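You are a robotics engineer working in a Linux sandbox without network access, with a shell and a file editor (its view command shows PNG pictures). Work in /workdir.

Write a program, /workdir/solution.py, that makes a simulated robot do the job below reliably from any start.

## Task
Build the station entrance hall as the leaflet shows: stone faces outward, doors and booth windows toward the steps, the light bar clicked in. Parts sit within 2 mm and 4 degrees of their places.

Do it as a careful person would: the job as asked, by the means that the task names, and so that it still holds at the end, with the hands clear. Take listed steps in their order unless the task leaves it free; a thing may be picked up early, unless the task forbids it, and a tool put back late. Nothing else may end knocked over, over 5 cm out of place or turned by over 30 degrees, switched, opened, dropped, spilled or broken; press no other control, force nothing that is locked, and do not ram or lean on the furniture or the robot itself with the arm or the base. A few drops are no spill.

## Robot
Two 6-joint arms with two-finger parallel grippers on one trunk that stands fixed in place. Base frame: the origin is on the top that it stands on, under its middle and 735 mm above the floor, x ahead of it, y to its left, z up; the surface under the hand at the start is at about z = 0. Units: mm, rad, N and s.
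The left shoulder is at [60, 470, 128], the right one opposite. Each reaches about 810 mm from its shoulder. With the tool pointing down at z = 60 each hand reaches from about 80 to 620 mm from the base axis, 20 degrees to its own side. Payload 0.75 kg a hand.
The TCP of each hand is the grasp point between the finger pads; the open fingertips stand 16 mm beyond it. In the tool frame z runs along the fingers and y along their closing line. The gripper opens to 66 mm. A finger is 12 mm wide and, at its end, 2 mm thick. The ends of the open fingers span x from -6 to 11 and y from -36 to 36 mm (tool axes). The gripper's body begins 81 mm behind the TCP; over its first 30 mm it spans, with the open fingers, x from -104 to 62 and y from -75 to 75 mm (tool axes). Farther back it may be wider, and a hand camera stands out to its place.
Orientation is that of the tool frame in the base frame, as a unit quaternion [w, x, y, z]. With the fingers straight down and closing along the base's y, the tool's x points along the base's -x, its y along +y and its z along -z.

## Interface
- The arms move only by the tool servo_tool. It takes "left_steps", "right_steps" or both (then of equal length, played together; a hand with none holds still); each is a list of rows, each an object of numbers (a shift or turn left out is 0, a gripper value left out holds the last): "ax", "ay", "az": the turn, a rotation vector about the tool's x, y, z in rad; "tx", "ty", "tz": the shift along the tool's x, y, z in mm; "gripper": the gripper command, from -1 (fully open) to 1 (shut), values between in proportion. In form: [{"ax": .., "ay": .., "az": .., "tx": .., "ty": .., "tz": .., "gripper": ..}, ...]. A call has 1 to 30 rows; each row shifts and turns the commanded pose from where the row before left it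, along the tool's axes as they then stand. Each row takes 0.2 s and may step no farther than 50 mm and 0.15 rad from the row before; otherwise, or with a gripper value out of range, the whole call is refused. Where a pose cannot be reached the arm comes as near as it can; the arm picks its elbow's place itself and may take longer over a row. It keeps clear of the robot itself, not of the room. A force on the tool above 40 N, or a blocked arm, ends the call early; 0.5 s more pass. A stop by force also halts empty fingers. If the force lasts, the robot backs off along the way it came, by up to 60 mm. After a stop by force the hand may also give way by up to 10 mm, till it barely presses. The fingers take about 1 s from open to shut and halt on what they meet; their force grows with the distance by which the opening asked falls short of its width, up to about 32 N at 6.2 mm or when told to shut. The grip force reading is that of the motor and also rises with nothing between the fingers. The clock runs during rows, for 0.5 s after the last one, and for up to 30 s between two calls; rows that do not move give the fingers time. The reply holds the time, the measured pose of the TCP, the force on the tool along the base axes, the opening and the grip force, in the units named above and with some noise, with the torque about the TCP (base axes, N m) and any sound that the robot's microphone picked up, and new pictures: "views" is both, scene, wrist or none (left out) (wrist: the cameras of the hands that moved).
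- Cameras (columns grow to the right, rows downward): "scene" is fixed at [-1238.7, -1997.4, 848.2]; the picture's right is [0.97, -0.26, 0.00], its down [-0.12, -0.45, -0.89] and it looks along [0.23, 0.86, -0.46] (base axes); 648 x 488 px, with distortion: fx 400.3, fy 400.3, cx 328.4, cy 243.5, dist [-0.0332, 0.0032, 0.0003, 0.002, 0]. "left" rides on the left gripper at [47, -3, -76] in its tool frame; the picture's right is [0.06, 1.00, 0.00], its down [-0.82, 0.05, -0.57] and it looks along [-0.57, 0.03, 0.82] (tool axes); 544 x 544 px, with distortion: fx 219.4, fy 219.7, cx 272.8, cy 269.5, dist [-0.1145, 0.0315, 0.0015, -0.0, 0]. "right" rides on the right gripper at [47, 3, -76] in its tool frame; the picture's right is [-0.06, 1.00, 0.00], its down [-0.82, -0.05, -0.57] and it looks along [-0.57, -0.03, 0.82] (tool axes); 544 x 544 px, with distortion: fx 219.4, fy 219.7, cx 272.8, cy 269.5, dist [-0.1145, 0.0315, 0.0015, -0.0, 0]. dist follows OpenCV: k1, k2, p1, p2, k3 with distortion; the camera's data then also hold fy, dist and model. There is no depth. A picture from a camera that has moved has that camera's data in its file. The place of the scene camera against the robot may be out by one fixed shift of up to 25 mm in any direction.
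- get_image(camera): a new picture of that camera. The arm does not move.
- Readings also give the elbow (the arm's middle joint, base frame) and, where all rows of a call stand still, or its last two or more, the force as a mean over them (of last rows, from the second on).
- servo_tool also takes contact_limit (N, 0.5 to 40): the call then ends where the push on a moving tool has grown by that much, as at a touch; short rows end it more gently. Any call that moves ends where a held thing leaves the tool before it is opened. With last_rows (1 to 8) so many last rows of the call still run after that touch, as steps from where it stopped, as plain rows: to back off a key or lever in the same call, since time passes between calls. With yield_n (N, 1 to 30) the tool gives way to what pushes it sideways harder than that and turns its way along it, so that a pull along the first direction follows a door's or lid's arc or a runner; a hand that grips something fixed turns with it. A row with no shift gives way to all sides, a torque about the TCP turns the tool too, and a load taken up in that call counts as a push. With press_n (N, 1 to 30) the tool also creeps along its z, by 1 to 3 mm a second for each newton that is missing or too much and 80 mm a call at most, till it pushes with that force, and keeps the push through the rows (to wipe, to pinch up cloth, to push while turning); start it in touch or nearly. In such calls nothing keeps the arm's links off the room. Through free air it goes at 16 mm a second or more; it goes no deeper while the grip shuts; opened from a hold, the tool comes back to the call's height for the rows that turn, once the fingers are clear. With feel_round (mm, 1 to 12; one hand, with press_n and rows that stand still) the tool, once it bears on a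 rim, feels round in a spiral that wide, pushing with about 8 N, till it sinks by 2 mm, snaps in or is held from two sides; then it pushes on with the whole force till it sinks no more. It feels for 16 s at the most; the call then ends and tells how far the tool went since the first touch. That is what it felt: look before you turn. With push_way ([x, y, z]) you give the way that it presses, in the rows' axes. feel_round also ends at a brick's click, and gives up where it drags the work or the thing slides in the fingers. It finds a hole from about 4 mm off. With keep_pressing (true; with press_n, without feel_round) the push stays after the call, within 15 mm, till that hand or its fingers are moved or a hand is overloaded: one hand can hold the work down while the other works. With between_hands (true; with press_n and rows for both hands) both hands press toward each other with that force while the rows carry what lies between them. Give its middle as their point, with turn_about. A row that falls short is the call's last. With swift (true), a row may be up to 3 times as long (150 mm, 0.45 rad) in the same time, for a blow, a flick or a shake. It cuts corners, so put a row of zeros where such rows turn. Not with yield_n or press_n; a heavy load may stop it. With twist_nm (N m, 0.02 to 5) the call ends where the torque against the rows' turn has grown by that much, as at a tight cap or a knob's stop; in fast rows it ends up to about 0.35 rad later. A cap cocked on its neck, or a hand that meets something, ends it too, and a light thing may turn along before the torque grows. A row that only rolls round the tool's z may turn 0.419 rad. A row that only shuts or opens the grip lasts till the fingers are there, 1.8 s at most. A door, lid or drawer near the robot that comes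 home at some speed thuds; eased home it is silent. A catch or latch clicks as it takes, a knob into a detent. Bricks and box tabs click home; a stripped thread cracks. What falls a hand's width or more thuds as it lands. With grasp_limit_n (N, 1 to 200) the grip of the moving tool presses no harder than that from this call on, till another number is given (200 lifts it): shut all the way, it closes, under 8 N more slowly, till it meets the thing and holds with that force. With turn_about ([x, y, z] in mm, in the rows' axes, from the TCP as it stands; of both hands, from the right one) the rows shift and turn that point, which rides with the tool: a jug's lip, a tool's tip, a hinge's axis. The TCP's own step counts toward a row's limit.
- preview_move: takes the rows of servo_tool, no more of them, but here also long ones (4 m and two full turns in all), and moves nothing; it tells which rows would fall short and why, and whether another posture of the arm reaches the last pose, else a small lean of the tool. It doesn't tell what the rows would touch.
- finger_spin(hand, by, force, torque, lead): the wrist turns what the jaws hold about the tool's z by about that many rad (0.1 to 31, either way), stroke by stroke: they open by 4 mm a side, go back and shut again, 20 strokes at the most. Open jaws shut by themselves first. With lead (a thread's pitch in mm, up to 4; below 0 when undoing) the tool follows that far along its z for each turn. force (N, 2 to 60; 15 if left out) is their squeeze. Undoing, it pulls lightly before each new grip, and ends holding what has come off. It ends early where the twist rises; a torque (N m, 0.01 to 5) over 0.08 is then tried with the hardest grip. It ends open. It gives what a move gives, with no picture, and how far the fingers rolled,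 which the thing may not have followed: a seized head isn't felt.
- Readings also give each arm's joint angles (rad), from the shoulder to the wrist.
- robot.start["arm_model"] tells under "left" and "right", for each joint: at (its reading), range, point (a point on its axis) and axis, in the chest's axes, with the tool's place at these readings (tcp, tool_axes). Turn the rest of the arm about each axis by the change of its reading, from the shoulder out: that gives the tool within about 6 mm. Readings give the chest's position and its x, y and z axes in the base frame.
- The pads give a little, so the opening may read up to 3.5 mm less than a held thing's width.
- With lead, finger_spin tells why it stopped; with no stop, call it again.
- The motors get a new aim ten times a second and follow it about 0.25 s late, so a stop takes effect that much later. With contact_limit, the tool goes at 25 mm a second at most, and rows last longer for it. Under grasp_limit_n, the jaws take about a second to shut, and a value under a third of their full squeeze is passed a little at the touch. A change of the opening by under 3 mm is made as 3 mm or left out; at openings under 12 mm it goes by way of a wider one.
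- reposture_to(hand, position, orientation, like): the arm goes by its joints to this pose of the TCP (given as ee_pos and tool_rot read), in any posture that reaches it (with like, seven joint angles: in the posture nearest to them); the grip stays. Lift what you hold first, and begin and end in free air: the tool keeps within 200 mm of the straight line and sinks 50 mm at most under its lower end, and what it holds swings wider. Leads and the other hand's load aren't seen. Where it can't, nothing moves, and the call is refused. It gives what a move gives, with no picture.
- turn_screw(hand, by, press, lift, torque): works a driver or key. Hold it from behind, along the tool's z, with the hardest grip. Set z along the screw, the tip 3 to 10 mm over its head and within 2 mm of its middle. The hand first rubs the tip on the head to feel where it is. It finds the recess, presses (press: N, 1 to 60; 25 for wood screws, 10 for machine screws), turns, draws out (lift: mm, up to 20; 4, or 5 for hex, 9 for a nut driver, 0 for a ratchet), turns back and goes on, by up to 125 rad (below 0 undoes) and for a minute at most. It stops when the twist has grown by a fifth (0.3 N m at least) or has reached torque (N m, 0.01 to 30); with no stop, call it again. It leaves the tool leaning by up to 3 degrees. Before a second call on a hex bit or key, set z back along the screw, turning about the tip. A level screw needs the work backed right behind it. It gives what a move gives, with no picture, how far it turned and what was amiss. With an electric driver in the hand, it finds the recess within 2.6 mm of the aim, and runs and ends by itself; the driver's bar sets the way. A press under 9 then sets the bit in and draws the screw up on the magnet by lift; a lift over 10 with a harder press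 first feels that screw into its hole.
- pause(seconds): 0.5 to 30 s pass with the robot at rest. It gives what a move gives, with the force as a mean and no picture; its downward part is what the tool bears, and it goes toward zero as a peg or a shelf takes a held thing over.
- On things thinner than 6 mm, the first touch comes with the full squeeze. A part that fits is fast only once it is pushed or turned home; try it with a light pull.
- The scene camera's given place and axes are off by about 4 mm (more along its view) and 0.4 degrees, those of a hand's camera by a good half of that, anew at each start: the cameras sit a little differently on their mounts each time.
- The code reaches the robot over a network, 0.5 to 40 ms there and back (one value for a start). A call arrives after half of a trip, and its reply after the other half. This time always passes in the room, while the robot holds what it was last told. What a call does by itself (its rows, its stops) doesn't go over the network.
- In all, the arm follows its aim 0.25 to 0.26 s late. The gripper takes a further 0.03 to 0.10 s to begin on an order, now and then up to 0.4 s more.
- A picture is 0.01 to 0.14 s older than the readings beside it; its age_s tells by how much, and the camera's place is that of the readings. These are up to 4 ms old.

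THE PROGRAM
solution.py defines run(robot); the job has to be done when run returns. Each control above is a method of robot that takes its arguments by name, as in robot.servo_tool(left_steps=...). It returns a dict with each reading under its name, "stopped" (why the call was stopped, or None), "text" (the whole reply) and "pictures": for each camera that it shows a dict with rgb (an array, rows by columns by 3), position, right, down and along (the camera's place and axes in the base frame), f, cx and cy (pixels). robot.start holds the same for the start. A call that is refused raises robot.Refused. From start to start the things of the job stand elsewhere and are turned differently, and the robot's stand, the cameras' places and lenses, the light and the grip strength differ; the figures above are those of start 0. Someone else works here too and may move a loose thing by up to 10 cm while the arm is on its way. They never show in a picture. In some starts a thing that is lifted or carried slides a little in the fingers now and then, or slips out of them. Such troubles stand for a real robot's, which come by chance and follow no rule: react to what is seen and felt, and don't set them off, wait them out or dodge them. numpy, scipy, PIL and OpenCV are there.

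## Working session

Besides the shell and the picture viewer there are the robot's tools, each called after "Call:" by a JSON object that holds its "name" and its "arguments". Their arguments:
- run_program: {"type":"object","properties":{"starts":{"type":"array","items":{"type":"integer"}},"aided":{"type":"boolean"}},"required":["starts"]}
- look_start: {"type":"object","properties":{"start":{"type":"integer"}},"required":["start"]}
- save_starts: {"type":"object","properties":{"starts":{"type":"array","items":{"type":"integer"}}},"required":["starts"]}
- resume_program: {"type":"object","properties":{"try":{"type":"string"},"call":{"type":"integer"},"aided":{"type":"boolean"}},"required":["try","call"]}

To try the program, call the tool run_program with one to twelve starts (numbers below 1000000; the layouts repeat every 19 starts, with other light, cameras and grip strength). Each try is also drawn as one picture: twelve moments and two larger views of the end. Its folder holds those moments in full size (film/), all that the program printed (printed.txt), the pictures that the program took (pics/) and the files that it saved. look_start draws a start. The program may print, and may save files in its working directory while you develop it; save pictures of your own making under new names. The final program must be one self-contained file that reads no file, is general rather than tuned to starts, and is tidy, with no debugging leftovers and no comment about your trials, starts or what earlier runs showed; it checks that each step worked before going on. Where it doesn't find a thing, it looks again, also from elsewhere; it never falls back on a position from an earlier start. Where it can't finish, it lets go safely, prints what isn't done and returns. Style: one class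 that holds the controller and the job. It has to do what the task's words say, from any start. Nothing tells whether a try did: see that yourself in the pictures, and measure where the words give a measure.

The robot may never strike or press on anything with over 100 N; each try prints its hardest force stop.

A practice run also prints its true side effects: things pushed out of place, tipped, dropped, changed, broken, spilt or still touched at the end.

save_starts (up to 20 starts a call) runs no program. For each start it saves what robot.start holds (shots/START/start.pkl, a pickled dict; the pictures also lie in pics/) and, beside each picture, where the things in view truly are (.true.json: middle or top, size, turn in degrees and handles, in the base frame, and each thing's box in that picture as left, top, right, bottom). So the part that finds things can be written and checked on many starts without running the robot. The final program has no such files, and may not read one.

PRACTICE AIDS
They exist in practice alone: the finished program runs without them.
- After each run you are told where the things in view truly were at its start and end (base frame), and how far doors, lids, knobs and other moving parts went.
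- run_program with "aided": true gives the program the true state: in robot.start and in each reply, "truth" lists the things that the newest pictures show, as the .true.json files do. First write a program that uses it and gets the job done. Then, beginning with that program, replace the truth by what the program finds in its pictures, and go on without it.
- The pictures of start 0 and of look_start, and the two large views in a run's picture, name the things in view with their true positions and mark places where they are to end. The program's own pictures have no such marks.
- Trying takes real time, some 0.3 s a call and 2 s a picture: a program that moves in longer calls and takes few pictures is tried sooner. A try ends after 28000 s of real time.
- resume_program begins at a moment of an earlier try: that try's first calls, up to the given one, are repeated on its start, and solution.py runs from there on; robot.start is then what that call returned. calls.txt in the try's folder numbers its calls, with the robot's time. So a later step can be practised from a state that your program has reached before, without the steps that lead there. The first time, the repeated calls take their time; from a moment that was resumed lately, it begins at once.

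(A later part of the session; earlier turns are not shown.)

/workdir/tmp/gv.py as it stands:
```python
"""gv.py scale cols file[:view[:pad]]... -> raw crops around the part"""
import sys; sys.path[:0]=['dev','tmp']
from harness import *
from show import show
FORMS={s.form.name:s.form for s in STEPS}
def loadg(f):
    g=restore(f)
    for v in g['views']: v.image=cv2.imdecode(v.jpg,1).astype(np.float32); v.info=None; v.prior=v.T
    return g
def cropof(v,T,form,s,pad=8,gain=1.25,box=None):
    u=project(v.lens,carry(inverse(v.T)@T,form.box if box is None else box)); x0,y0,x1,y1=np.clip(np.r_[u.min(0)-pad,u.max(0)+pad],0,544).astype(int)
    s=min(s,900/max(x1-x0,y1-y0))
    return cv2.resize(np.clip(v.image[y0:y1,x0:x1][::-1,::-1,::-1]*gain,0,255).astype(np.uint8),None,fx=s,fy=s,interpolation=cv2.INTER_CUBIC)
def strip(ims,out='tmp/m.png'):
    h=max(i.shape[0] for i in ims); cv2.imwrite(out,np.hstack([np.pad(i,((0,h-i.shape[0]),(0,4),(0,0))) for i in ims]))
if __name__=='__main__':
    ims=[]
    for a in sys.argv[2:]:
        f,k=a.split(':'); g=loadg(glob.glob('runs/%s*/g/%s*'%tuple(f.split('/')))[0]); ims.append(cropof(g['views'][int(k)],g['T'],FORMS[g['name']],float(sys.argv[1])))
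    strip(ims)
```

```bash
cd /workdir; for s in 112 113 116; do ls runs/046_start$s; cat runs/046_start$s/printed.txt; ls runs/046_start$s/pics | wc -l; done; cat tmp/replay.py; cat dev/harness.py
```

```text
calls.txt
film
film.png
pics
printed.txt
solution.py
Setback: the bench does not go into its place.
Setback: the bench does not go into its place.
Setback: the bench does not go into its place.
Setback: the bench does not go into its place.
Setback: the bench does not go into its place.
Setback: the bench has not stayed in its place.
Setback: the bench does not go into its place.
Setback: the bench does not go into its place.
Setback: the bench does not go into its place.
Setback: the bench does not go into its place.
Setback: the bench does not go into its place.
Setback: the bench does not go into its place.
Not done: the bench is not in its place.
Not done: the bench is not in its place.
Not done: the booth is not in its place.
Not done: the window wall is not in its place.
Not done: the side wall is not in its place.
Not done: the side wall is not in its place.
Not done: the door wall is not in its place.
Not done: the column is not in its place.
Not done: the column is not in its place.
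Not done: the column is not in its place.
Not done: the column is not in its place.
Not done: the column is not in its place.
Not done: the column is not in its place.
Not done: the ceiling frame is not in its place.
Not done: the light bar is not in its place.
Not done: the roof is not in its place.
Not done: the turret is not in its place.
Not done: the dome is not in its place.
1044
calls.txt
film
film.png
pics
printed.txt
solution.py
Setback: the column does not go into its place.
Setback: the column has been knocked.
Setback: the column has been knocked.
Setback: the fingers did not get hold of the column.
Setback: the arm was stopped on its way: stopped in row 1 (right hand): the held thing left the tool; the commanded pose is now the measured one.
Setback: the ceiling frame is no longer where it was.
Setback: no grip was found for the column.
Setback: no grip was found for the column.
Setback: no grip was found for the column.
Setback: no grip was found for the column.
Setback: no grip was found for the column.
Setback: no grip was found for the column.
Setback: no grip was found for the column.
Setback: no grip was found for the column.
Setback: no grip was found for the column.
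Setback: no grip was found for the column.
Not done: the column is not in its place.
Not done: the column is not in its place.
Not done: the column is not in its place.
Not done: the column is not in its place.
Not done: the ceiling frame is not in its place.
Not done: the light bar is not in its place.
Not done: the roof is not in its place.
Not done: the turret is not in its place.
Not done: the dome is not in its place.
582
calls.txt
film
film.png
pics
printed.txt
solution.py
Setback: the column has not stayed in its place.
Setback: the column has been knocked.
Setback: the column has been knocked.
Setback: the column has been knocked.
Setback: the column has been knocked.
Setback: no grip was found for the column.
Setback: no grip was found for the column.
Setback: no grip was found for the column.
Setback: no grip was found for the column.
Setback: no grip was found for the column.
Setback: no grip was found for the column.
Setback: no grip was found for the column.
Not done: the column is not in its place.
Not done: the column is not in its place.
Not done: the column is not in its place.
Not done: the column is not in its place.
Not done: the column is not in its place.
Not done: the column is not in its place.
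Not done: the ceiling frame is not in its place.
Not done: the light bar is not in its place.
Not done: the roof is not in its place.
Not done: the turret is not in its place.
Not done: the dome is not in its place.
418
"""offline state from the pictures of an unaided run"""
from gv import *
import json
class Rp(Builder):
    def __init__(s,run):
        s.run=run; n=int(run.split('start')[-1]); s.n=n%19; s.start=pickle.load(open(f'shots/{s.n}/start.pkl','rb')); Builder.__init__(s,s)
        s.files={int(os.path.basename(f).split('_')[0]):f for f in glob.glob(f'runs/{run}/pics/*.png') if not os.path.basename(f).startswith('000')}
        for a in s.arms: a.q=s.readings_for(a,HOMES[a.name])
    def get_image(s,camera): return {'pictures':{camera:{'rgb':cv2.imread(s.cur)[...,::-1].copy()}}}
    def goto(s,i):
        f=s.cur=s.files[i]; arm=s.right if 'right' in f else s.left; j=json.load(open(f[:-3]+'json'))
        u,_,v=np.linalg.svd(np.c_[j['right'],j['down'],j['along']]); T=frame(j['position'],u@v)@inverse(arm.mount)
        arm.q=next(q for k in range(9) for q in [joints_of(arm.name,shifted(T,inward(arm.name,T)*k*.5))] if q is not None); return arm
    def view(s,i,reg=True):
        v=s.snap(s.goto(i))
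        if reg and s.plate is not None: s.register(v)
        return v
    def begin(s,n=17):
        I=sorted(s.files)[:n]; assert s.find_plate(s.view(I[0])); s.views=[]
        for i in I[1:]:
            if 'left' in s.files[i] and not s.things: s.take_in(s.views); s.right.q=s.readings_for(s.right,HOMES['right'])
            s.views.append(s.view(i))
        s.keep_out=[]
    def world(s,T): return upright(352,-200-100*(s.n in(13,14,15)),21,-90*DEG)@inverse(s.plate.T)@T
    def list(s):
        for t in s.things: T=s.world(t.T); print('  %-13s merit %.2f share %.2f'%(t.shape.name,getattr(t,'merit',0),t.share),carry(T,t.shape.middle).round(1),'yaw %.0f tilt %.0f'%(heading(T)/DEG,np.arccos(min(T[2,2],1))/DEG))
        print('  missing',[f.name for f in s.missing()])
    def load(s,ck):
        vars(s).update(restore('runs/%s/ck_%d.pkl'%(s.run,ck))); s.right,s.left=s.arms
        s.L=pickle.load(open('runs/%s/calls.pkl'%s.run,'rb')); G=[n for n,k,kw,r in s.L if k=='get_image']; s.pic=dict(zip(G,sorted(s.files)))
        for a in s.arms: a.held=None
    def at(s,call,reg=True):
        r=[r for n,k,kw,r in s.L if n<call and 'left_ee_pos' in r and 'left_joint angles' in r][-1]; s.read(r); return s.view(s.pic[call],reg)
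    def before(s,call,n=2): return [s.at(c) for c in sorted(c for c in s.pic if c<=call)[-n:]]
    def truth(s,call,name):
        return [t for t in [r['truth'] for n,k,kw,r in s.L if n<=call and r.get('truth')][-1] if t['name']==NAMES.get(name,name)]
    def true_pose(s,t,form):
        return s.plate.T@inverse(s.world(s.plate.T))@upright(*t['centre'],t['yaw']*DEG)@frame(-form.middle)
    def loud(s,n=1):
        ap=s.appraise; s.shown=[]
        def appraise(views,form,T):
            t=ap(views,form,T); g,a=evidence(views,form,t.T[None]); W=s.world(t.T)
            print('  merit %.2f share %.2f n %d gain/area %.2f area %.0f marks %s'%(t.merit,t.share,t.count,g[0]/(a[0]+1),a[0],np.round(marks(views,t),1)),carry(W,form.middle).round(1),'yaw %.0f tilt %.0f'%(heading(W)/DEG,np.arccos(min(W[2,2],1))/DEG))
            if len(s.shown)<n: s.shown.append(np.hstack([cv2.resize(overlay(v,LAST[2],4),(420,420)) for v in LAST[0]]))
            return t
        s.appraise=appraise
"""logging, overlays, truth comparison and checkpoints around src/*"""
import glob,pickle,sys,time,os,io,traceback,resource
os.environ.setdefault('OMP_NUM_THREADS','1'); os.environ.setdefault('OPENBLAS_NUM_THREADS','1')
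SRC=os.environ.get('SRC','/workdir/src')
_code=''.join(open(f).read() for f in sorted(glob.glob(SRC+'/[a-y]_*.py')))
_name='/workdir/tmp/all.py'
if os.path.basename(os.getcwd()).count('_start'):
    _name=os.path.abspath('all.py')
open(_name,'w').write(_code)
exec(compile(_code,_name,'exec'))
cv2.setNumThreads(1)
np.set_printoptions(precision=2,suppress=True,linewidth=170)
def d6(x): return np.r_[x[:3],np.degrees(x[3:])].round(2)
def s6(x): return '[%.1f %.1f %.1f | %.1f %.1f %.1f]'%tuple(d6(x))
def overlay(view,lines,s=3,pad=25,box=None):
    L=[l for l in lines if l.view is view or l.view.image is view.image]
    U=[project(view.lens,carry(inverse(l.view.T)@l.thing.T,l.points)) for l in L]
    if box is None:
        A=np.vstack(U) if U else np.array([[0,0],[544,544]]); box=np.clip(np.r_[A.min(0)-pad,A.max(0)+pad],0,544)
    x0,y0,x1,y1=[int(v) for v in box]
    if x1-x0<8 or y1-y0<8: x0,y0,x1,y1,s=0,0,544,544,1
    s=max(1,min(s,800//max(x1-x0,y1-y0)))
    im=cv2.resize(np.ascontiguousarray(view.image[y0:y1,x0:x1,::-1]).astype(np.uint8),None,fx=s,fy=s,interpolation=cv2.INTER_CUBIC)
    for l,u in zip(L,U):
        for p,w in zip(((u-[x0,y0]+.5)*s-.5).round().astype(int),l.weight):
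            cv2.circle(im,(int(p[0]),int(p[1])),1 if s>2 else 0,(0,255,0) if w>.4 else (0,0,255),-1)
    return np.ascontiguousarray(im[::-1,::-1])
NAMES={'bench':'double bench','booth':'ticket booth','side wall':'short side wall','roof':'gabled roof','turret':'clock turret'}
def _shapes():
    out={}
    for k,v in list(globals().items()):
        if k.isupper():
            if isinstance(v,Record) and hasattr(v,'planes'): out[k]=v
            elif isinstance(v,list):
                for i,w in enumerate(v):
                    if isinstance(w,Record): out['%s.%d'%(k,i)]=w
    return out
SHAPES=_shapes(); IDS={}
for k,v in SHAPES.items(): IDS.setdefault(id(v),k)
class Pk(pickle.Pickler):
    def persistent_id(s,o): return IDS.get(id(o)) if isinstance(o,Record) else None
class Upk(pickle.Unpickler):
    def persistent_load(s,k): return SHAPES[k]
def save(o,f):
    with open(f,'wb') as h: Pk(h).dump(o)
def restore(f): return Upk(open(f,'rb')).load()
def note(r): return ' / '.join(x for x in r['text'].split('\n') if not x.startswith(('left_','right_','clock','chest','truth','right joints','left joints','left:','right:')))[:300]
LIMITS=dict(wall=600,troubles=3)
class Proxy:
    def __init__(s,robot,n=0): s.robot=robot; s.n=n; s.start=robot.start; s.Refused=robot.Refused; s.t0=time.time(); s.log=[]; s.clock=robot.start.get('clock',0); s.last=[]
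    def __getattr__(s,k):
        f=getattr(s.robot,k)
        def call(**kw):
            s.n+=1
            if time.time()-s.t0>LIMITS['wall']: raise KeyboardInterrupt('wall limit')
            if time.process_time()>LIMITS.get('cpu',1e9): raise KeyboardInterrupt('cpu limit')
            try: r=f(**kw)
            except s.robot.Refused as e: print('  REFUSED',k,str(e)[:200]); raise
            s.clock=r.get('clock',s.clock)
            if r.get('truth'): s.last=r['truth']
            s.log.append((s.n,k,{a:(b if not a.endswith('steps') else len(b)) for a,b in kw.items()},{a:b for a,b in r.items() if a!='pictures'}))
            if k=='servo_tool':
                t=note(r)
                if r['stopped'] or 'heard' in t or 'click' in t or 'thud' in t or 'sound' in t or 'out of reach' in t: print('   #%d STOP/NOTE'%s.n,r['stopped'],'|',t)
            return r
        return call
_fit=fit; LAST=[]
def fit(views,things,others):
    lines=_fit(views,things,others); LAST[:]=[views,things,lines]; return lines
class Dev(Builder):
    verbose=1
    def __init__(s,robot,resume=None):
        os.makedirs('o',exist_ok=True); s.t0=time.time(); s.verbose=1
        if resume:
            s.robot=Proxy(robot,resume[1]); s.reply=robot.start; vars(s).update(restore('/workdir/runs/%s/ck_%d.pkl'%resume))
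            for t in s.things: t.racked=getattr(t,'racked',t.shape.high[2]>90 and not t.done)
        else: super().__init__(Proxy(robot))
    def say(s,*a): print('#%d %.0fs c%.0f'%(s.robot.n,s.robot.clock,time.process_time()),*a)
    def checkpoint(s):
        st={k:v for k,v in vars(s).items() if k not in('robot','reply','views','t0','verbose')}; st['views']=[]
        save(st,'ck_%d.pkl'%s.robot.n)
    def true_plate(s):
        n=int(os.getcwd().split('start')[-1])%19
        return upright(352,-200-100*(n in(13,14,15)),21,-90*DEG)
    def versus(s,thing):
        T=s.true_plate()@inverse(s.plate.T)@thing.T; form=thing.shape; c=carry(T,form.middle)
        C=[t for t in s.robot.last if t['name']==NAMES.get(form.name,form.name)]; tilt=np.degrees(np.arccos(np.clip(T[2,2],-1,1)))
        at='at (%.1f %.1f %.1f) yaw %.1f tilt %.1f'%(*c,heading(T)/DEG,tilt)
        if not C: return at
        t=min(C,key=lambda t:np.linalg.norm(t['centre']-c)); m=360/form.turns if form is not DOME else 1e-3; dy=(heading(T)/DEG-t['yaw']+m/2)%m-m/2
        bad=np.linalg.norm(c-t['centre'])>4 or (abs(dy)>6 and t['tilt']<40) or abs(tilt-t['tilt'])>8
        return at+' truth %s %.0f %d'%(np.array(t['centre']),t['yaw'],t['tilt'])+' BAD'*bool(bad)
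    def pics(s,tag,thing):
        views,things,lines=LAST
        for v in views:
            u=project(v.lens,carry(inverse(v.T)@thing.T,thing.shape.box)); b=np.clip(np.r_[u.min(0)-40,u.max(0)+40],0,544)
            cv2.imwrite('o/%04d_%s_%s.jpg'%(s.robot.n,tag,v.arm.name[0]),overlay(v,lines,3,box=b),[1,90])
    def dump(s,tag,thing,views):
        os.makedirs('g',exist_ok=True); W=s.plate.T@inverse(s.true_plate()); c=carry(inverse(W)@thing.T,thing.shape.middle)
        C=[t for t in s.robot.last if t['name']==NAMES.get(thing.shape.name,thing.shape.name)]; t=min(C,key=lambda t:np.linalg.norm(t['centre']-c)) if C else None
        save(dict(name=thing.shape.name,T=thing.T,W=W,truth=t,held=thing is s.right.held,goal=getattr(s,'goal',None),others=[body(b.shape,b.T) for b in s.scenery+s.things if b is not thing],
             views=[Record(T=v.T,lens=v.lens,screens=v.screens,hand=v.arm.name,jpg=cv2.imencode('.jpg',v.image.astype(np.uint8),[1,97,cv2.IMWRITE_JPEG_SAMPLING_FACTOR,cv2.IMWRITE_JPEG_SAMPLING_FACTOR_444])[1]) for v in views]),'g/%04d_%s_%s.pkl'%(s.robot.n,tag,thing.shape.name.replace(' ','')))
    def set_up(s):
        super().set_up(); s.say('set up; missing',[f.name for f in s.missing()])
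        for t in s.things: print('    %-13s merit %.2f share %.2f'%(t.shape.name,t.merit,t.share),s.versus(t))
        sd=np.sqrt(np.diag(s.doubt))
        for a in s.arms: print('   ',a.name,'joints',np.degrees(s.errors[a.slot][:6]),'base',s6(s.errors[a.slot][12:18]),'eye',s6(s.errors[a.slot][18:]),'sd',s6(sd[a.slot][18:]))
    def register(s,v):
        n=len(s.fixes); super().register(v)
        if s.verbose>2: s.say('register',v.arm.name,len(s.fixes)>n,'share %.2f n %d'%(v.share,v.count),s6(offset(v.T,v.prior)))
    def persist(s,tries,task,*args):
        n=getattr(task,'__name__','')
        if n=='install': s.checkpoint(); s.say('=== step',[t is s.pending()[0] for t in STEPS].index(True),s.pending()[0].form.name)
        elif n=='straighten': s.checkpoint(); s.say('=== step 98 final')
        elif n=='make_way' and args[0] is FRAME: s.say('=== step 99 way')
        def counted(*a):
            try: return task(*a)
            except Trouble:
                LIMITS['seen']=LIMITS.get('seen',0)+1
                if LIMITS['seen']>LIMITS.get('total',99): traceback.print_exc(limit=0,file=sys.stdout); raise KeyboardInterrupt('too many setbacks')
                raise
        return super().persist(min(tries,LIMITS['troubles']),counted,*args)
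    def straighten(s,bound):
        s.final=1; r=super().straighten(LIMITS.pop('bound',bound)); s.final=0; s.say('straight',r); return r
    def verify(s,thing): s.say('VERIFY',thing.shape.name,'share %.2f n %d'%(thing.share,thing.count)); return super().verify(thing)
    def inspect(s,thing):
        f=super().inspect(thing); s.say('inspect',thing.shape.name,'NONE' if f is None else 'merit %.2f share %.2f front %.1f '%(f.merit,f.share,f.front)+s.versus(f)); return f
    def refine(s,views,thing,info):
        T=thing.T; super().refine(views,thing,info)
        if getattr(s,'taking',0): s.say('  refine share %.2f n %d'%(thing.share,thing.count),s6(offset(thing.T,T))); s.pics('take',thing); s.dump('take',thing,views)
    def grasp(s,arm,thing,grip):
        G=thing.T@inverse(grip.hold); s.say('take',arm.name,thing.shape.name,'point',grip.point,'axis',grip.axis,'cost %.1f'%grip.cost,'tool z',G[:3,2],'x',G[:3,0]); s.taking=1
        try: ok=super().grasp(arm,thing,grip)
        finally: s.taking=0
        s.say('  taken' if ok else '  no way','opening %.1f'%arm.opening, s6(offset(arm.hold,grip.hold)) if ok else ''); return ok
    def sights(s,views,learn=True):
        P=[v.T for v in views]; V=super().sights(views,learn); s.cams=' '.join('%.1f/%.2f'%(np.linalg.norm(v.T[:3,3]-p[:3,3]),v.share) for v,p in zip(V,P))
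        low=sorted((t.share,t.count,t.shape.name[:6]) for t in s.things if t.done and t.count>15)
        if low: s.cams+=' low %.2f/%d/%s'%low[0]
        if getattr(s,'final',0) and not s.right.held:
            s.dump('final',s.things[-1],V)
            for t in s.things:
                if t.done and t.place[2,3]>50: s.say('   ',t.shape.name,'share %.2f n %d'%(t.share,t.count),s6(offset(t.T,t.place)))
        return V
    def gauge(s,thing,views,close,wide):
        T=thing.T; V=super().gauge(thing,views,close,wide); tries,q=s.trials; del s.trials; best=[t for t in tries if t.views is V][0]
        s.say('  gauge n %d'%best.count,' '.join('%s%.2f/%.1f(%.1f)'%('*'*(t is best),t.share,g,np.abs(carry(t.T,thing.shape.box)-carry(T,thing.shape.box)).max()) for t,g in zip(tries,q)),'change',s6(offset(thing.T,T)),'cams',s.cams)
        print('          ',s.versus(thing),*(['goal',s6(offset(thing.T,s.goal))] if getattr(s,'goal',None) is not None else []))
        LAST[:]=[V,[best],best.lines]; thing.shape is BOOTH and print('    front vote %.1f'%marks(V,thing)[0]); s.pics('gauge',thing); s.dump('gauge',thing,views); return V
    def seat(s,step,base,place):
        s.goal=place; s.checkpoint()
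        try: return super().seat(step,base,place)
        finally: s.goal=None
    def bring(s,arm,T,step=10,**o):
        r=super().bring(arm,T,step,**o)
        if getattr(s,'goal',None) is not None: s.say('  bring to %.1f ->'%(T[2,3]-s.goal[2,3]),s6(offset(arm.held.T,s.goal)),'F',arm.force)
        return r
    def press(s,arm,forces):
        n=len(s.robot.log); T=s.tool(arm); r=super().press(arm,forces); P=[np.array(x[3]['right_ee_pos'])-s.robot.log[n-1][3]['right_ee_pos'] for x in s.robot.log[n:]]
        s.say('  press',r,' '.join('(%.1f %.1f %.1f)F%.0f'%(*p,x[3]['right_contact_force'][2]) for p,x in zip(P,s.robot.log[n:]))); return r
    def watch(s,T):
        r=super().watch(T); s.say('  watch from',(s.blank(s.left,s.left.q).T[:3,3]-T[:3,3]).round(),len(r)); return r
    def set_down(s,arm,T):
        s.say('set down at',T[:3,3].round(),'up',T[2,:3].round(1)); return super().set_down(arm,T)
def main(robot,job,cls=None,resume=None):
    out=sys.stdout; sys.stdout=open('log.txt','w',buffering=1); b=None
    try:
        b=(cls or Dev)(robot,resume); job(b)
    except BaseException: traceback.print_exc(file=sys.stdout); print(traceback.format_exc().strip().split('\n')[-1][:150],file=out)
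    finally:
        if b is not None:
            b.say('END wall %.0f rss %d MB'%(time.time()-b.t0,resource.getrusage(0).ru_maxrss/1024)); pickle.dump(b.robot.log,open('calls.pkl','wb'))
        sys.stdout=out
class Clumsy(Dev):
    """lets go on purpose: LIMITS['drops'] = {(step, 'lift' | 'hover')}"""
    def due(s,phase):
        k=([t is s.pending()[0] for t in STEPS].index(True),phase) if s.pending() else None
        if k in LIMITS['drops'] and s.right.held is not None and s.right.held.shape is s.pending()[0].form: LIMITS['drops'].remove(k); return True
    def drop(s,arm):
        s.say('DROP',arm.held.shape.name,'from',arm.held.T[:3,3].round()); s.grip(arm,max(arm.opening+8,13)); s.robot.pause(seconds=1); s.grip(arm,0); s.check_grip(arm); s.say('  caught again')
    def grasp(s,arm,thing,grip):
        ok=super().grasp(arm,thing,grip)
        if ok and arm is s.right and s.due('lift'): s.bring(arm,shifted(arm.held.T,Z*28)); s.drop(arm)
        return ok
    def watch(s,T):
        if s.due('hover'): s.drop(s.right)
        return super().watch(T)
    def install(s):
        if [t is s.pending()[0] for t in STEPS].index(True)>LIMITS.get('last',99): raise KeyboardInterrupt('done')
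        return super().install()
```

View /workdir/runs/046_start112/film.png

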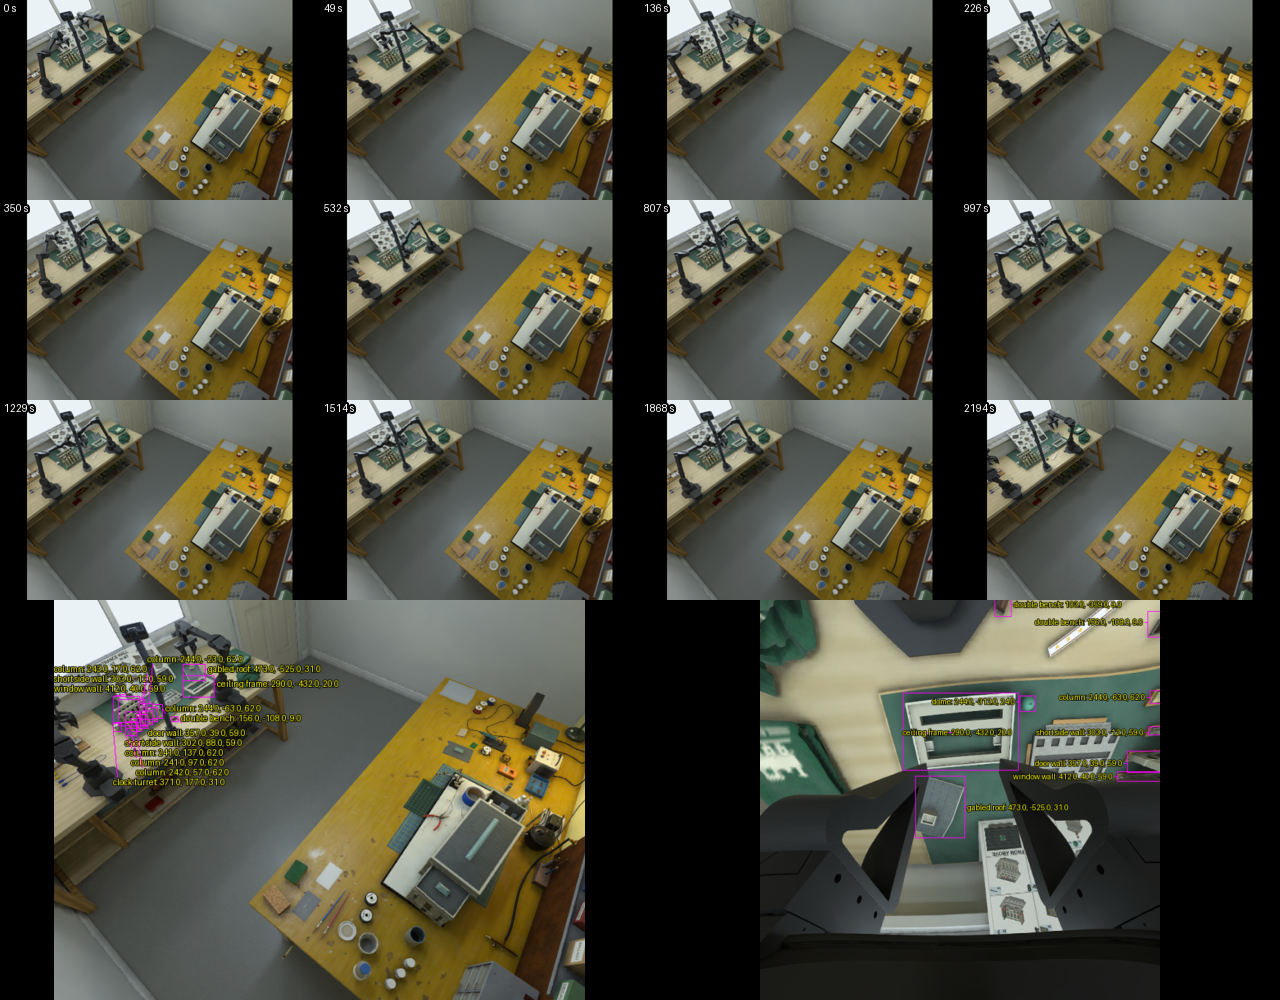

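```bash
cd /workdir; head -c 5000 runs/046_start112/calls.txt; wc -l runs/046_start112/calls.txt; cat tmp/ids.py tmp/seq.py tmp/r.sh
```

```text
1 0.1 s preview_move
2 6.0 s servo_tool
3 6.1 s preview_move
4 8.0 s servo_tool
5 8.0 s get_image
6 9.2 s preview_move
7 10.3 s servo_tool
8 10.4 s preview_move
9 11.9 s servo_tool
10 11.9 s get_image
11 12.7 s preview_move
12 13.9 s servo_tool
13 13.9 s preview_move
14 17.4 s servo_tool
15 17.5 s get_image
16 18.4 s preview_move
17 20.9 s servo_tool
18 20.9 s get_image
19 21.1 s preview_move
20 23.2 s servo_tool
21 23.2 s get_image
22 23.4 s preview_move
23 26.3 s servo_tool
24 26.3 s get_image
25 26.4 s preview_move
26 30.8 s servo_tool
27 30.8 s get_image
28 30.9 s preview_move
29 33.2 s servo_tool
30 33.2 s get_image
31 33.3 s preview_move
32 37.3 s servo_tool
33 37.3 s get_image
34 37.5 s preview_move
35 40.0 s servo_tool
36 40.0 s get_image
37 40.1 s preview_move
38 43.8 s servo_tool
39 43.8 s get_image
40 44.0 s preview_move
41 46.5 s servo_tool
42 46.5 s get_image
43 46.7 s preview_move
44 49.0 s servo_tool
45 49.0 s get_image
46 49.1 s preview_move
47 51.9 s servo_tool
48 51.9 s get_image
49 81.9 s preview_move
50 85.4 s servo_tool
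51 85.5 s preview_move
52 90.4 s servo_tool
53 90.4 s get_image
54 92.6 s preview_move
55 94.8 s servo_tool
56 94.8 s get_image
57 97.0 s preview_move
58 100.7 s servo_tool
59 100.7 s get_image
60 101.6 s preview_move
61 104.5 s servo_tool
62 104.5 s get_image
63 105.4 s preview_move
64 108.3 s servo_tool
65 108.4 s get_image
66 109.8 s preview_move
67 113.2 s servo_tool
68 113.2 s get_image
69 113.8 s preview_move
70 116.7 s servo_tool
71 116.7 s get_image
72 117.7 s preview_move
73 120.2 s servo_tool
74 120.5 s preview_move
75 122.6 s servo_tool
76 122.6 s get_image
77 122.9 s preview_move
78 125.0 s servo_tool
79 125.0 s get_image
80 126.4 s preview_move
81 128.7 s servo_tool
82 128.8 s preview_move
83 132.9 s servo_tool
84 132.9 s get_image
85 133.4 s preview_move
86 135.5 s servo_tool
87 135.5 s get_image
88 136.0 s preview_move
89 139.3 s servo_tool
90 139.3 s get_image
91 139.6 s preview_move
92 146.1 s servo_tool
93 146.1 s get_image
94 155.6 s preview_move
95 161.7 s servo_tool
96 162.8 s preview_move
97 166.2 s servo_tool
98 166.2 s get_image
99 166.4 s preview_move
100 169.7 s servo_tool
101 169.7 s get_image
102 172.9 s servo_tool
103 173.0 s preview_move
104 175.7 s servo_tool
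105 175.7 s get_image
106 176.8 s servo_tool
107 177.8 s servo_tool
108 178.9 s servo_tool
109 178.9 s get_image
110 180.0 s servo_tool
111 181.0 s servo_tool
112 181.9 s servo_tool
113 183.2 s servo_tool
114 183.4 s preview_move
115 187.9 s servo_tool
116 187.9 s get_image
117 189.7 s servo_tool
118 190.8 s servo_tool
119 191.6 s servo_tool
120 192.5 s servo_tool
121 193.8 s servo_tool
122 194.7 s servo_tool
123 196.0 s servo_tool
124 200.0 s preview_move
125 206.5 s servo_tool
126 208.0 s servo_tool
127 208.1 s get_image
128 208.3 s preview_move
129 213.8 s servo_tool
130 213.8 s get_image
131 217.0 s servo_tool
132 217.3 s preview_move
133 222.6 s servo_tool
134 222.6 s get_image
135 223.5 s servo_tool
136 224.5 s servo_tool
137 225.6 s servo_tool
138 225.6 s get_image
139 226.7 s servo_tool
140 228.2 s servo_tool
141 229.5 s servo_tool
142 229.7 s preview_move
143 234.8 s servo_tool
144 235.0 s preview_move
145 240.6 s servo_tool
146 240.6 s get_image
147 240.6 s get_image
148 242.7 s servo_tool
149 243.6 s servo_tool
150 243.6 s get_image
151 243.6 s get_image
152 245.7 s servo_tool
153 246.4 s servo_tool
154 247.3 s servo_tool
155 248.2 s servo_tool
156 248.9 s servo_tool
157 250.1 s servo_tool
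158 251.0 s servo_tool
159 251.0 s get_image
160 251.0 s get_image
161 253.0 s servo_tool
162 254.1 s servo_tool
163 254.1 s get_image
164 254.2 s get_image
165 256.2 s servo_tool
166 257.1 s servo_tool
167 257.9 s servo_tool
168 259.0 s servo_tool
169 259.9 s servo_tool
170 259.9 s get_image
171 259.9 s get_image
172 262.0 s servo_tool
173 263.1 s servo_tool
174 263.1 s get_image
175 263.1 s get_image
176 265.5 s servo_tool
177 266.2 s servo_tool
178 267.1 s servo_tool
179 267.8 s servo_tool
180 268.7 s servo_tool
181 268.8 s get_image
182 268.8 s get_image
183 271.1 s servo_tool
184 271.8 s servo_tool
185 272.7 s servo_tool
186 273.4 s servo_tool
187 274.4 s servo_tool
188 274.4 s get_image
189 274.4 s get_image
190 276.8 s servo_tool
191 277.5 s servo_tool
192 278.6 s servo_tool
193 279.5 s servo_tool
194 280.4 s servo_tool
195 281.1 s servo_tool
196 282.1 s servo_tool
197 282.1 s get_image
198 282.1 s get_image
199 284.2 s servo_tool
200 285.2 s servo_tool
201 285.9 s servo_tool
202 287.0 s servo_tool
203 287.9 s servo_tool
204 287.9 s get_image
205 288.0 s get_image
206 289.8 s servo_tool
207 290.7 s servo_tool
208 290.7 s get_image
209 290.7 s get_image
210 292.9 s servo_tool
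211 293.9 s servo_tool
212 294.6 s servo_tool
213 295.5 s servo_tool
214 296.2 s servo_tool
215 297.1 s servo_tool
216 297.1 s get_image
217 297.2 s get_image
218 299.1 s servo_tool
219 300.0 s servo_tool
220 300.9 s servo_tool
221 301.7 s servo_tool
222 302.6 s servo_tool
223 303.3 s servo_tool
224 304.2 s serv2053 runs/046_start112/calls.txt
"""ids.py RUN cols scale ids... (whole upper part of the pictures)"""
import sys,glob,cv2,numpy as np
run,cols,s=sys.argv[1],int(sys.argv[2]),float(sys.argv[3]); ims=[]
for i in sys.argv[4:]:
    f=glob.glob('/workdir/runs/%s/pics/%03d_*.png'%(run,int(i)))[0]; im=cv2.imread(f)[40:340,122:422][::-1,::-1]; im=cv2.resize(im,None,fx=s,fy=s,interpolation=cv2.INTER_CUBIC)
    cv2.putText(im,f.split('/')[-1][:-4],(2,14),0,.5,(0,255,255),1); ims.append(im)
ims+=[ims[0]*0]*(-len(ims)%cols)
cv2.imwrite('/workdir/tmp/m.png',np.vstack([np.hstack(ims[k:k+cols]) for k in range(0,len(ims),cols)]))
"""seq.py RUN side first last n [x y z half]: crops around a world point (by the given camera data)"""
import sys,glob,os,json,cv2,numpy as np
sys.path.insert(0,'/workdir/dev')
run,side,a,z,n=sys.argv[1],sys.argv[2],*map(int,sys.argv[3:6])
p=np.array(list(map(float,sys.argv[6:9]))) if len(sys.argv)>6 else np.array([352,-200,60.]); half=float(sys.argv[9]) if len(sys.argv)>9 else 150
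F=sorted(glob.glob(f'/workdir/runs/{run}/pics/*{side}*.png'),key=lambda f:int(os.path.basename(f).split('_')[0]))
F=[f for f in F if a<=int(os.path.basename(f).split('_')[0])<=z and 'scene' not in f]
out=[]
for f in F:
    j=json.load(open(f[:-3]+'json')); R=np.c_[j['right'],j['down'],j['along']]; P=(p-j['position'])@R
    if P[2]<30: continue
    r=(P[0]**2+P[1]**2)/P[2]**2; g=1-.1145*r+.0315*r*r; u=219.4*P[:2]/P[2]*g+[272.8,269.5]
    if not(20<u[0]<524 and 10<u[1]<380): continue
    out.append((f,u,min(max(half*219/np.linalg.norm(P),30),250)))
if len(out)>n: out=[out[int(i)] for i in np.linspace(0,len(out)-1,n)]
cols=6 if len(out)>12 else 4 if len(out)>6 else 3; S=1280//cols; ims=[]
for f,u,h in out:
    im=cv2.imread(f); s=S/2/h; im=cv2.warpAffine(im,np.array([[-s,0,S/2+s*u[0]],[0,-s,S/2+s*u[1]]]),(S,S),flags=cv2.INTER_CUBIC)
    cv2.putText(im,os.path.basename(f)[:-4],(2,14),0,.5,(0,255,255),1); ims.append(im)
ims+=[ims[0]*0]*(-len(ims)%cols)
cv2.imwrite('/workdir/tmp/m.png',np.vstack([np.hstack(ims[k:k+cols]) for k in range(0,len(ims),cols)]))
#!/bin/bash
cd /workdir; f=$1; shift; python -c "
import sys; sys.path[:0]=['dev','tmp']; sys.argv=sys.argv[0:]; exec(open('tmp/$f.py').read())" "$@"
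```

```bash
cd /workdir; ls runs/046_start112/pics/*.png | xargs -n1 basename | sort -n | head -90 | tr '\n' ' '; python tmp/seq.py 046_start112 right 30 110 16 360 -250 25 60
```

```text
000_left.png 000_right.png 000_scene.png 006_right.png 012_right.png 018_right.png 021_right.png 025_right.png 028_right.png 032_right.png 035_right.png 039_right.png 042_right.png 046_right.png 049_right.png 053_right.png 056_right.png 063_left.png 066_left.png 070_left.png 074_left.png 077_left.png 081_left.png 084_left.png 090_right.png 093_right.png 099_left.png 102_left.png 106_left.png 110_left.png 117_right.png 120_right.png 125_right.png 129_right.png 137_right.png 149_right.png 153_right.png 157_right.png 162_right.png 171_right.png 172_left.png 175_right.png 176_left.png 184_right.png 185_left.png 189_right.png 190_left.png 196_right.png 197_left.png 200_right.png 201_left.png 208_right.png 209_left.png 215_right.png 216_left.png 225_right.png 226_left.png 232_right.png 233_left.png 236_right.png 237_left.png 245_right.png 246_left.png 254_right.png 255_left.png 261_right.png 262_left.png 269_right.png 270_left.png 276_right.png 277_left.png 285_right.png 286_left.png 295_right.png 296_left.png 303_right.png 304_left.png 310_right.png 311_left.png 325_right.png 333_right.png 336_right.png 340_right.png 344_right.png 353_right.png 354_left.png 357_right.png 358_left.png 365_right.png 366_left.png 
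```

View /workdir/tmp/m.png

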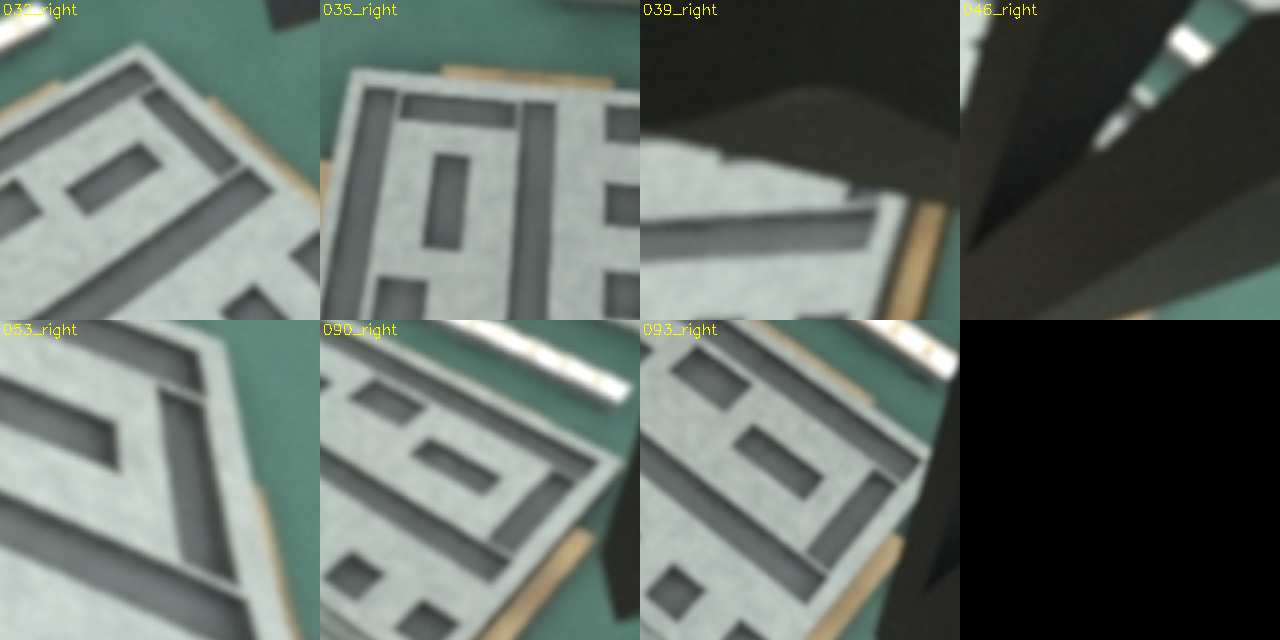

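```bash
cd /workdir; python tmp/ids.py 046_start112 4 1.07 117 120 125 129 137 149 153 157 162 171 175 184; cp tmp/m.png tmp/m1.png;  python tmp/seq.py 046_start112 left 170 400 12 375 -250 28 50
```

```text
(no output)
```

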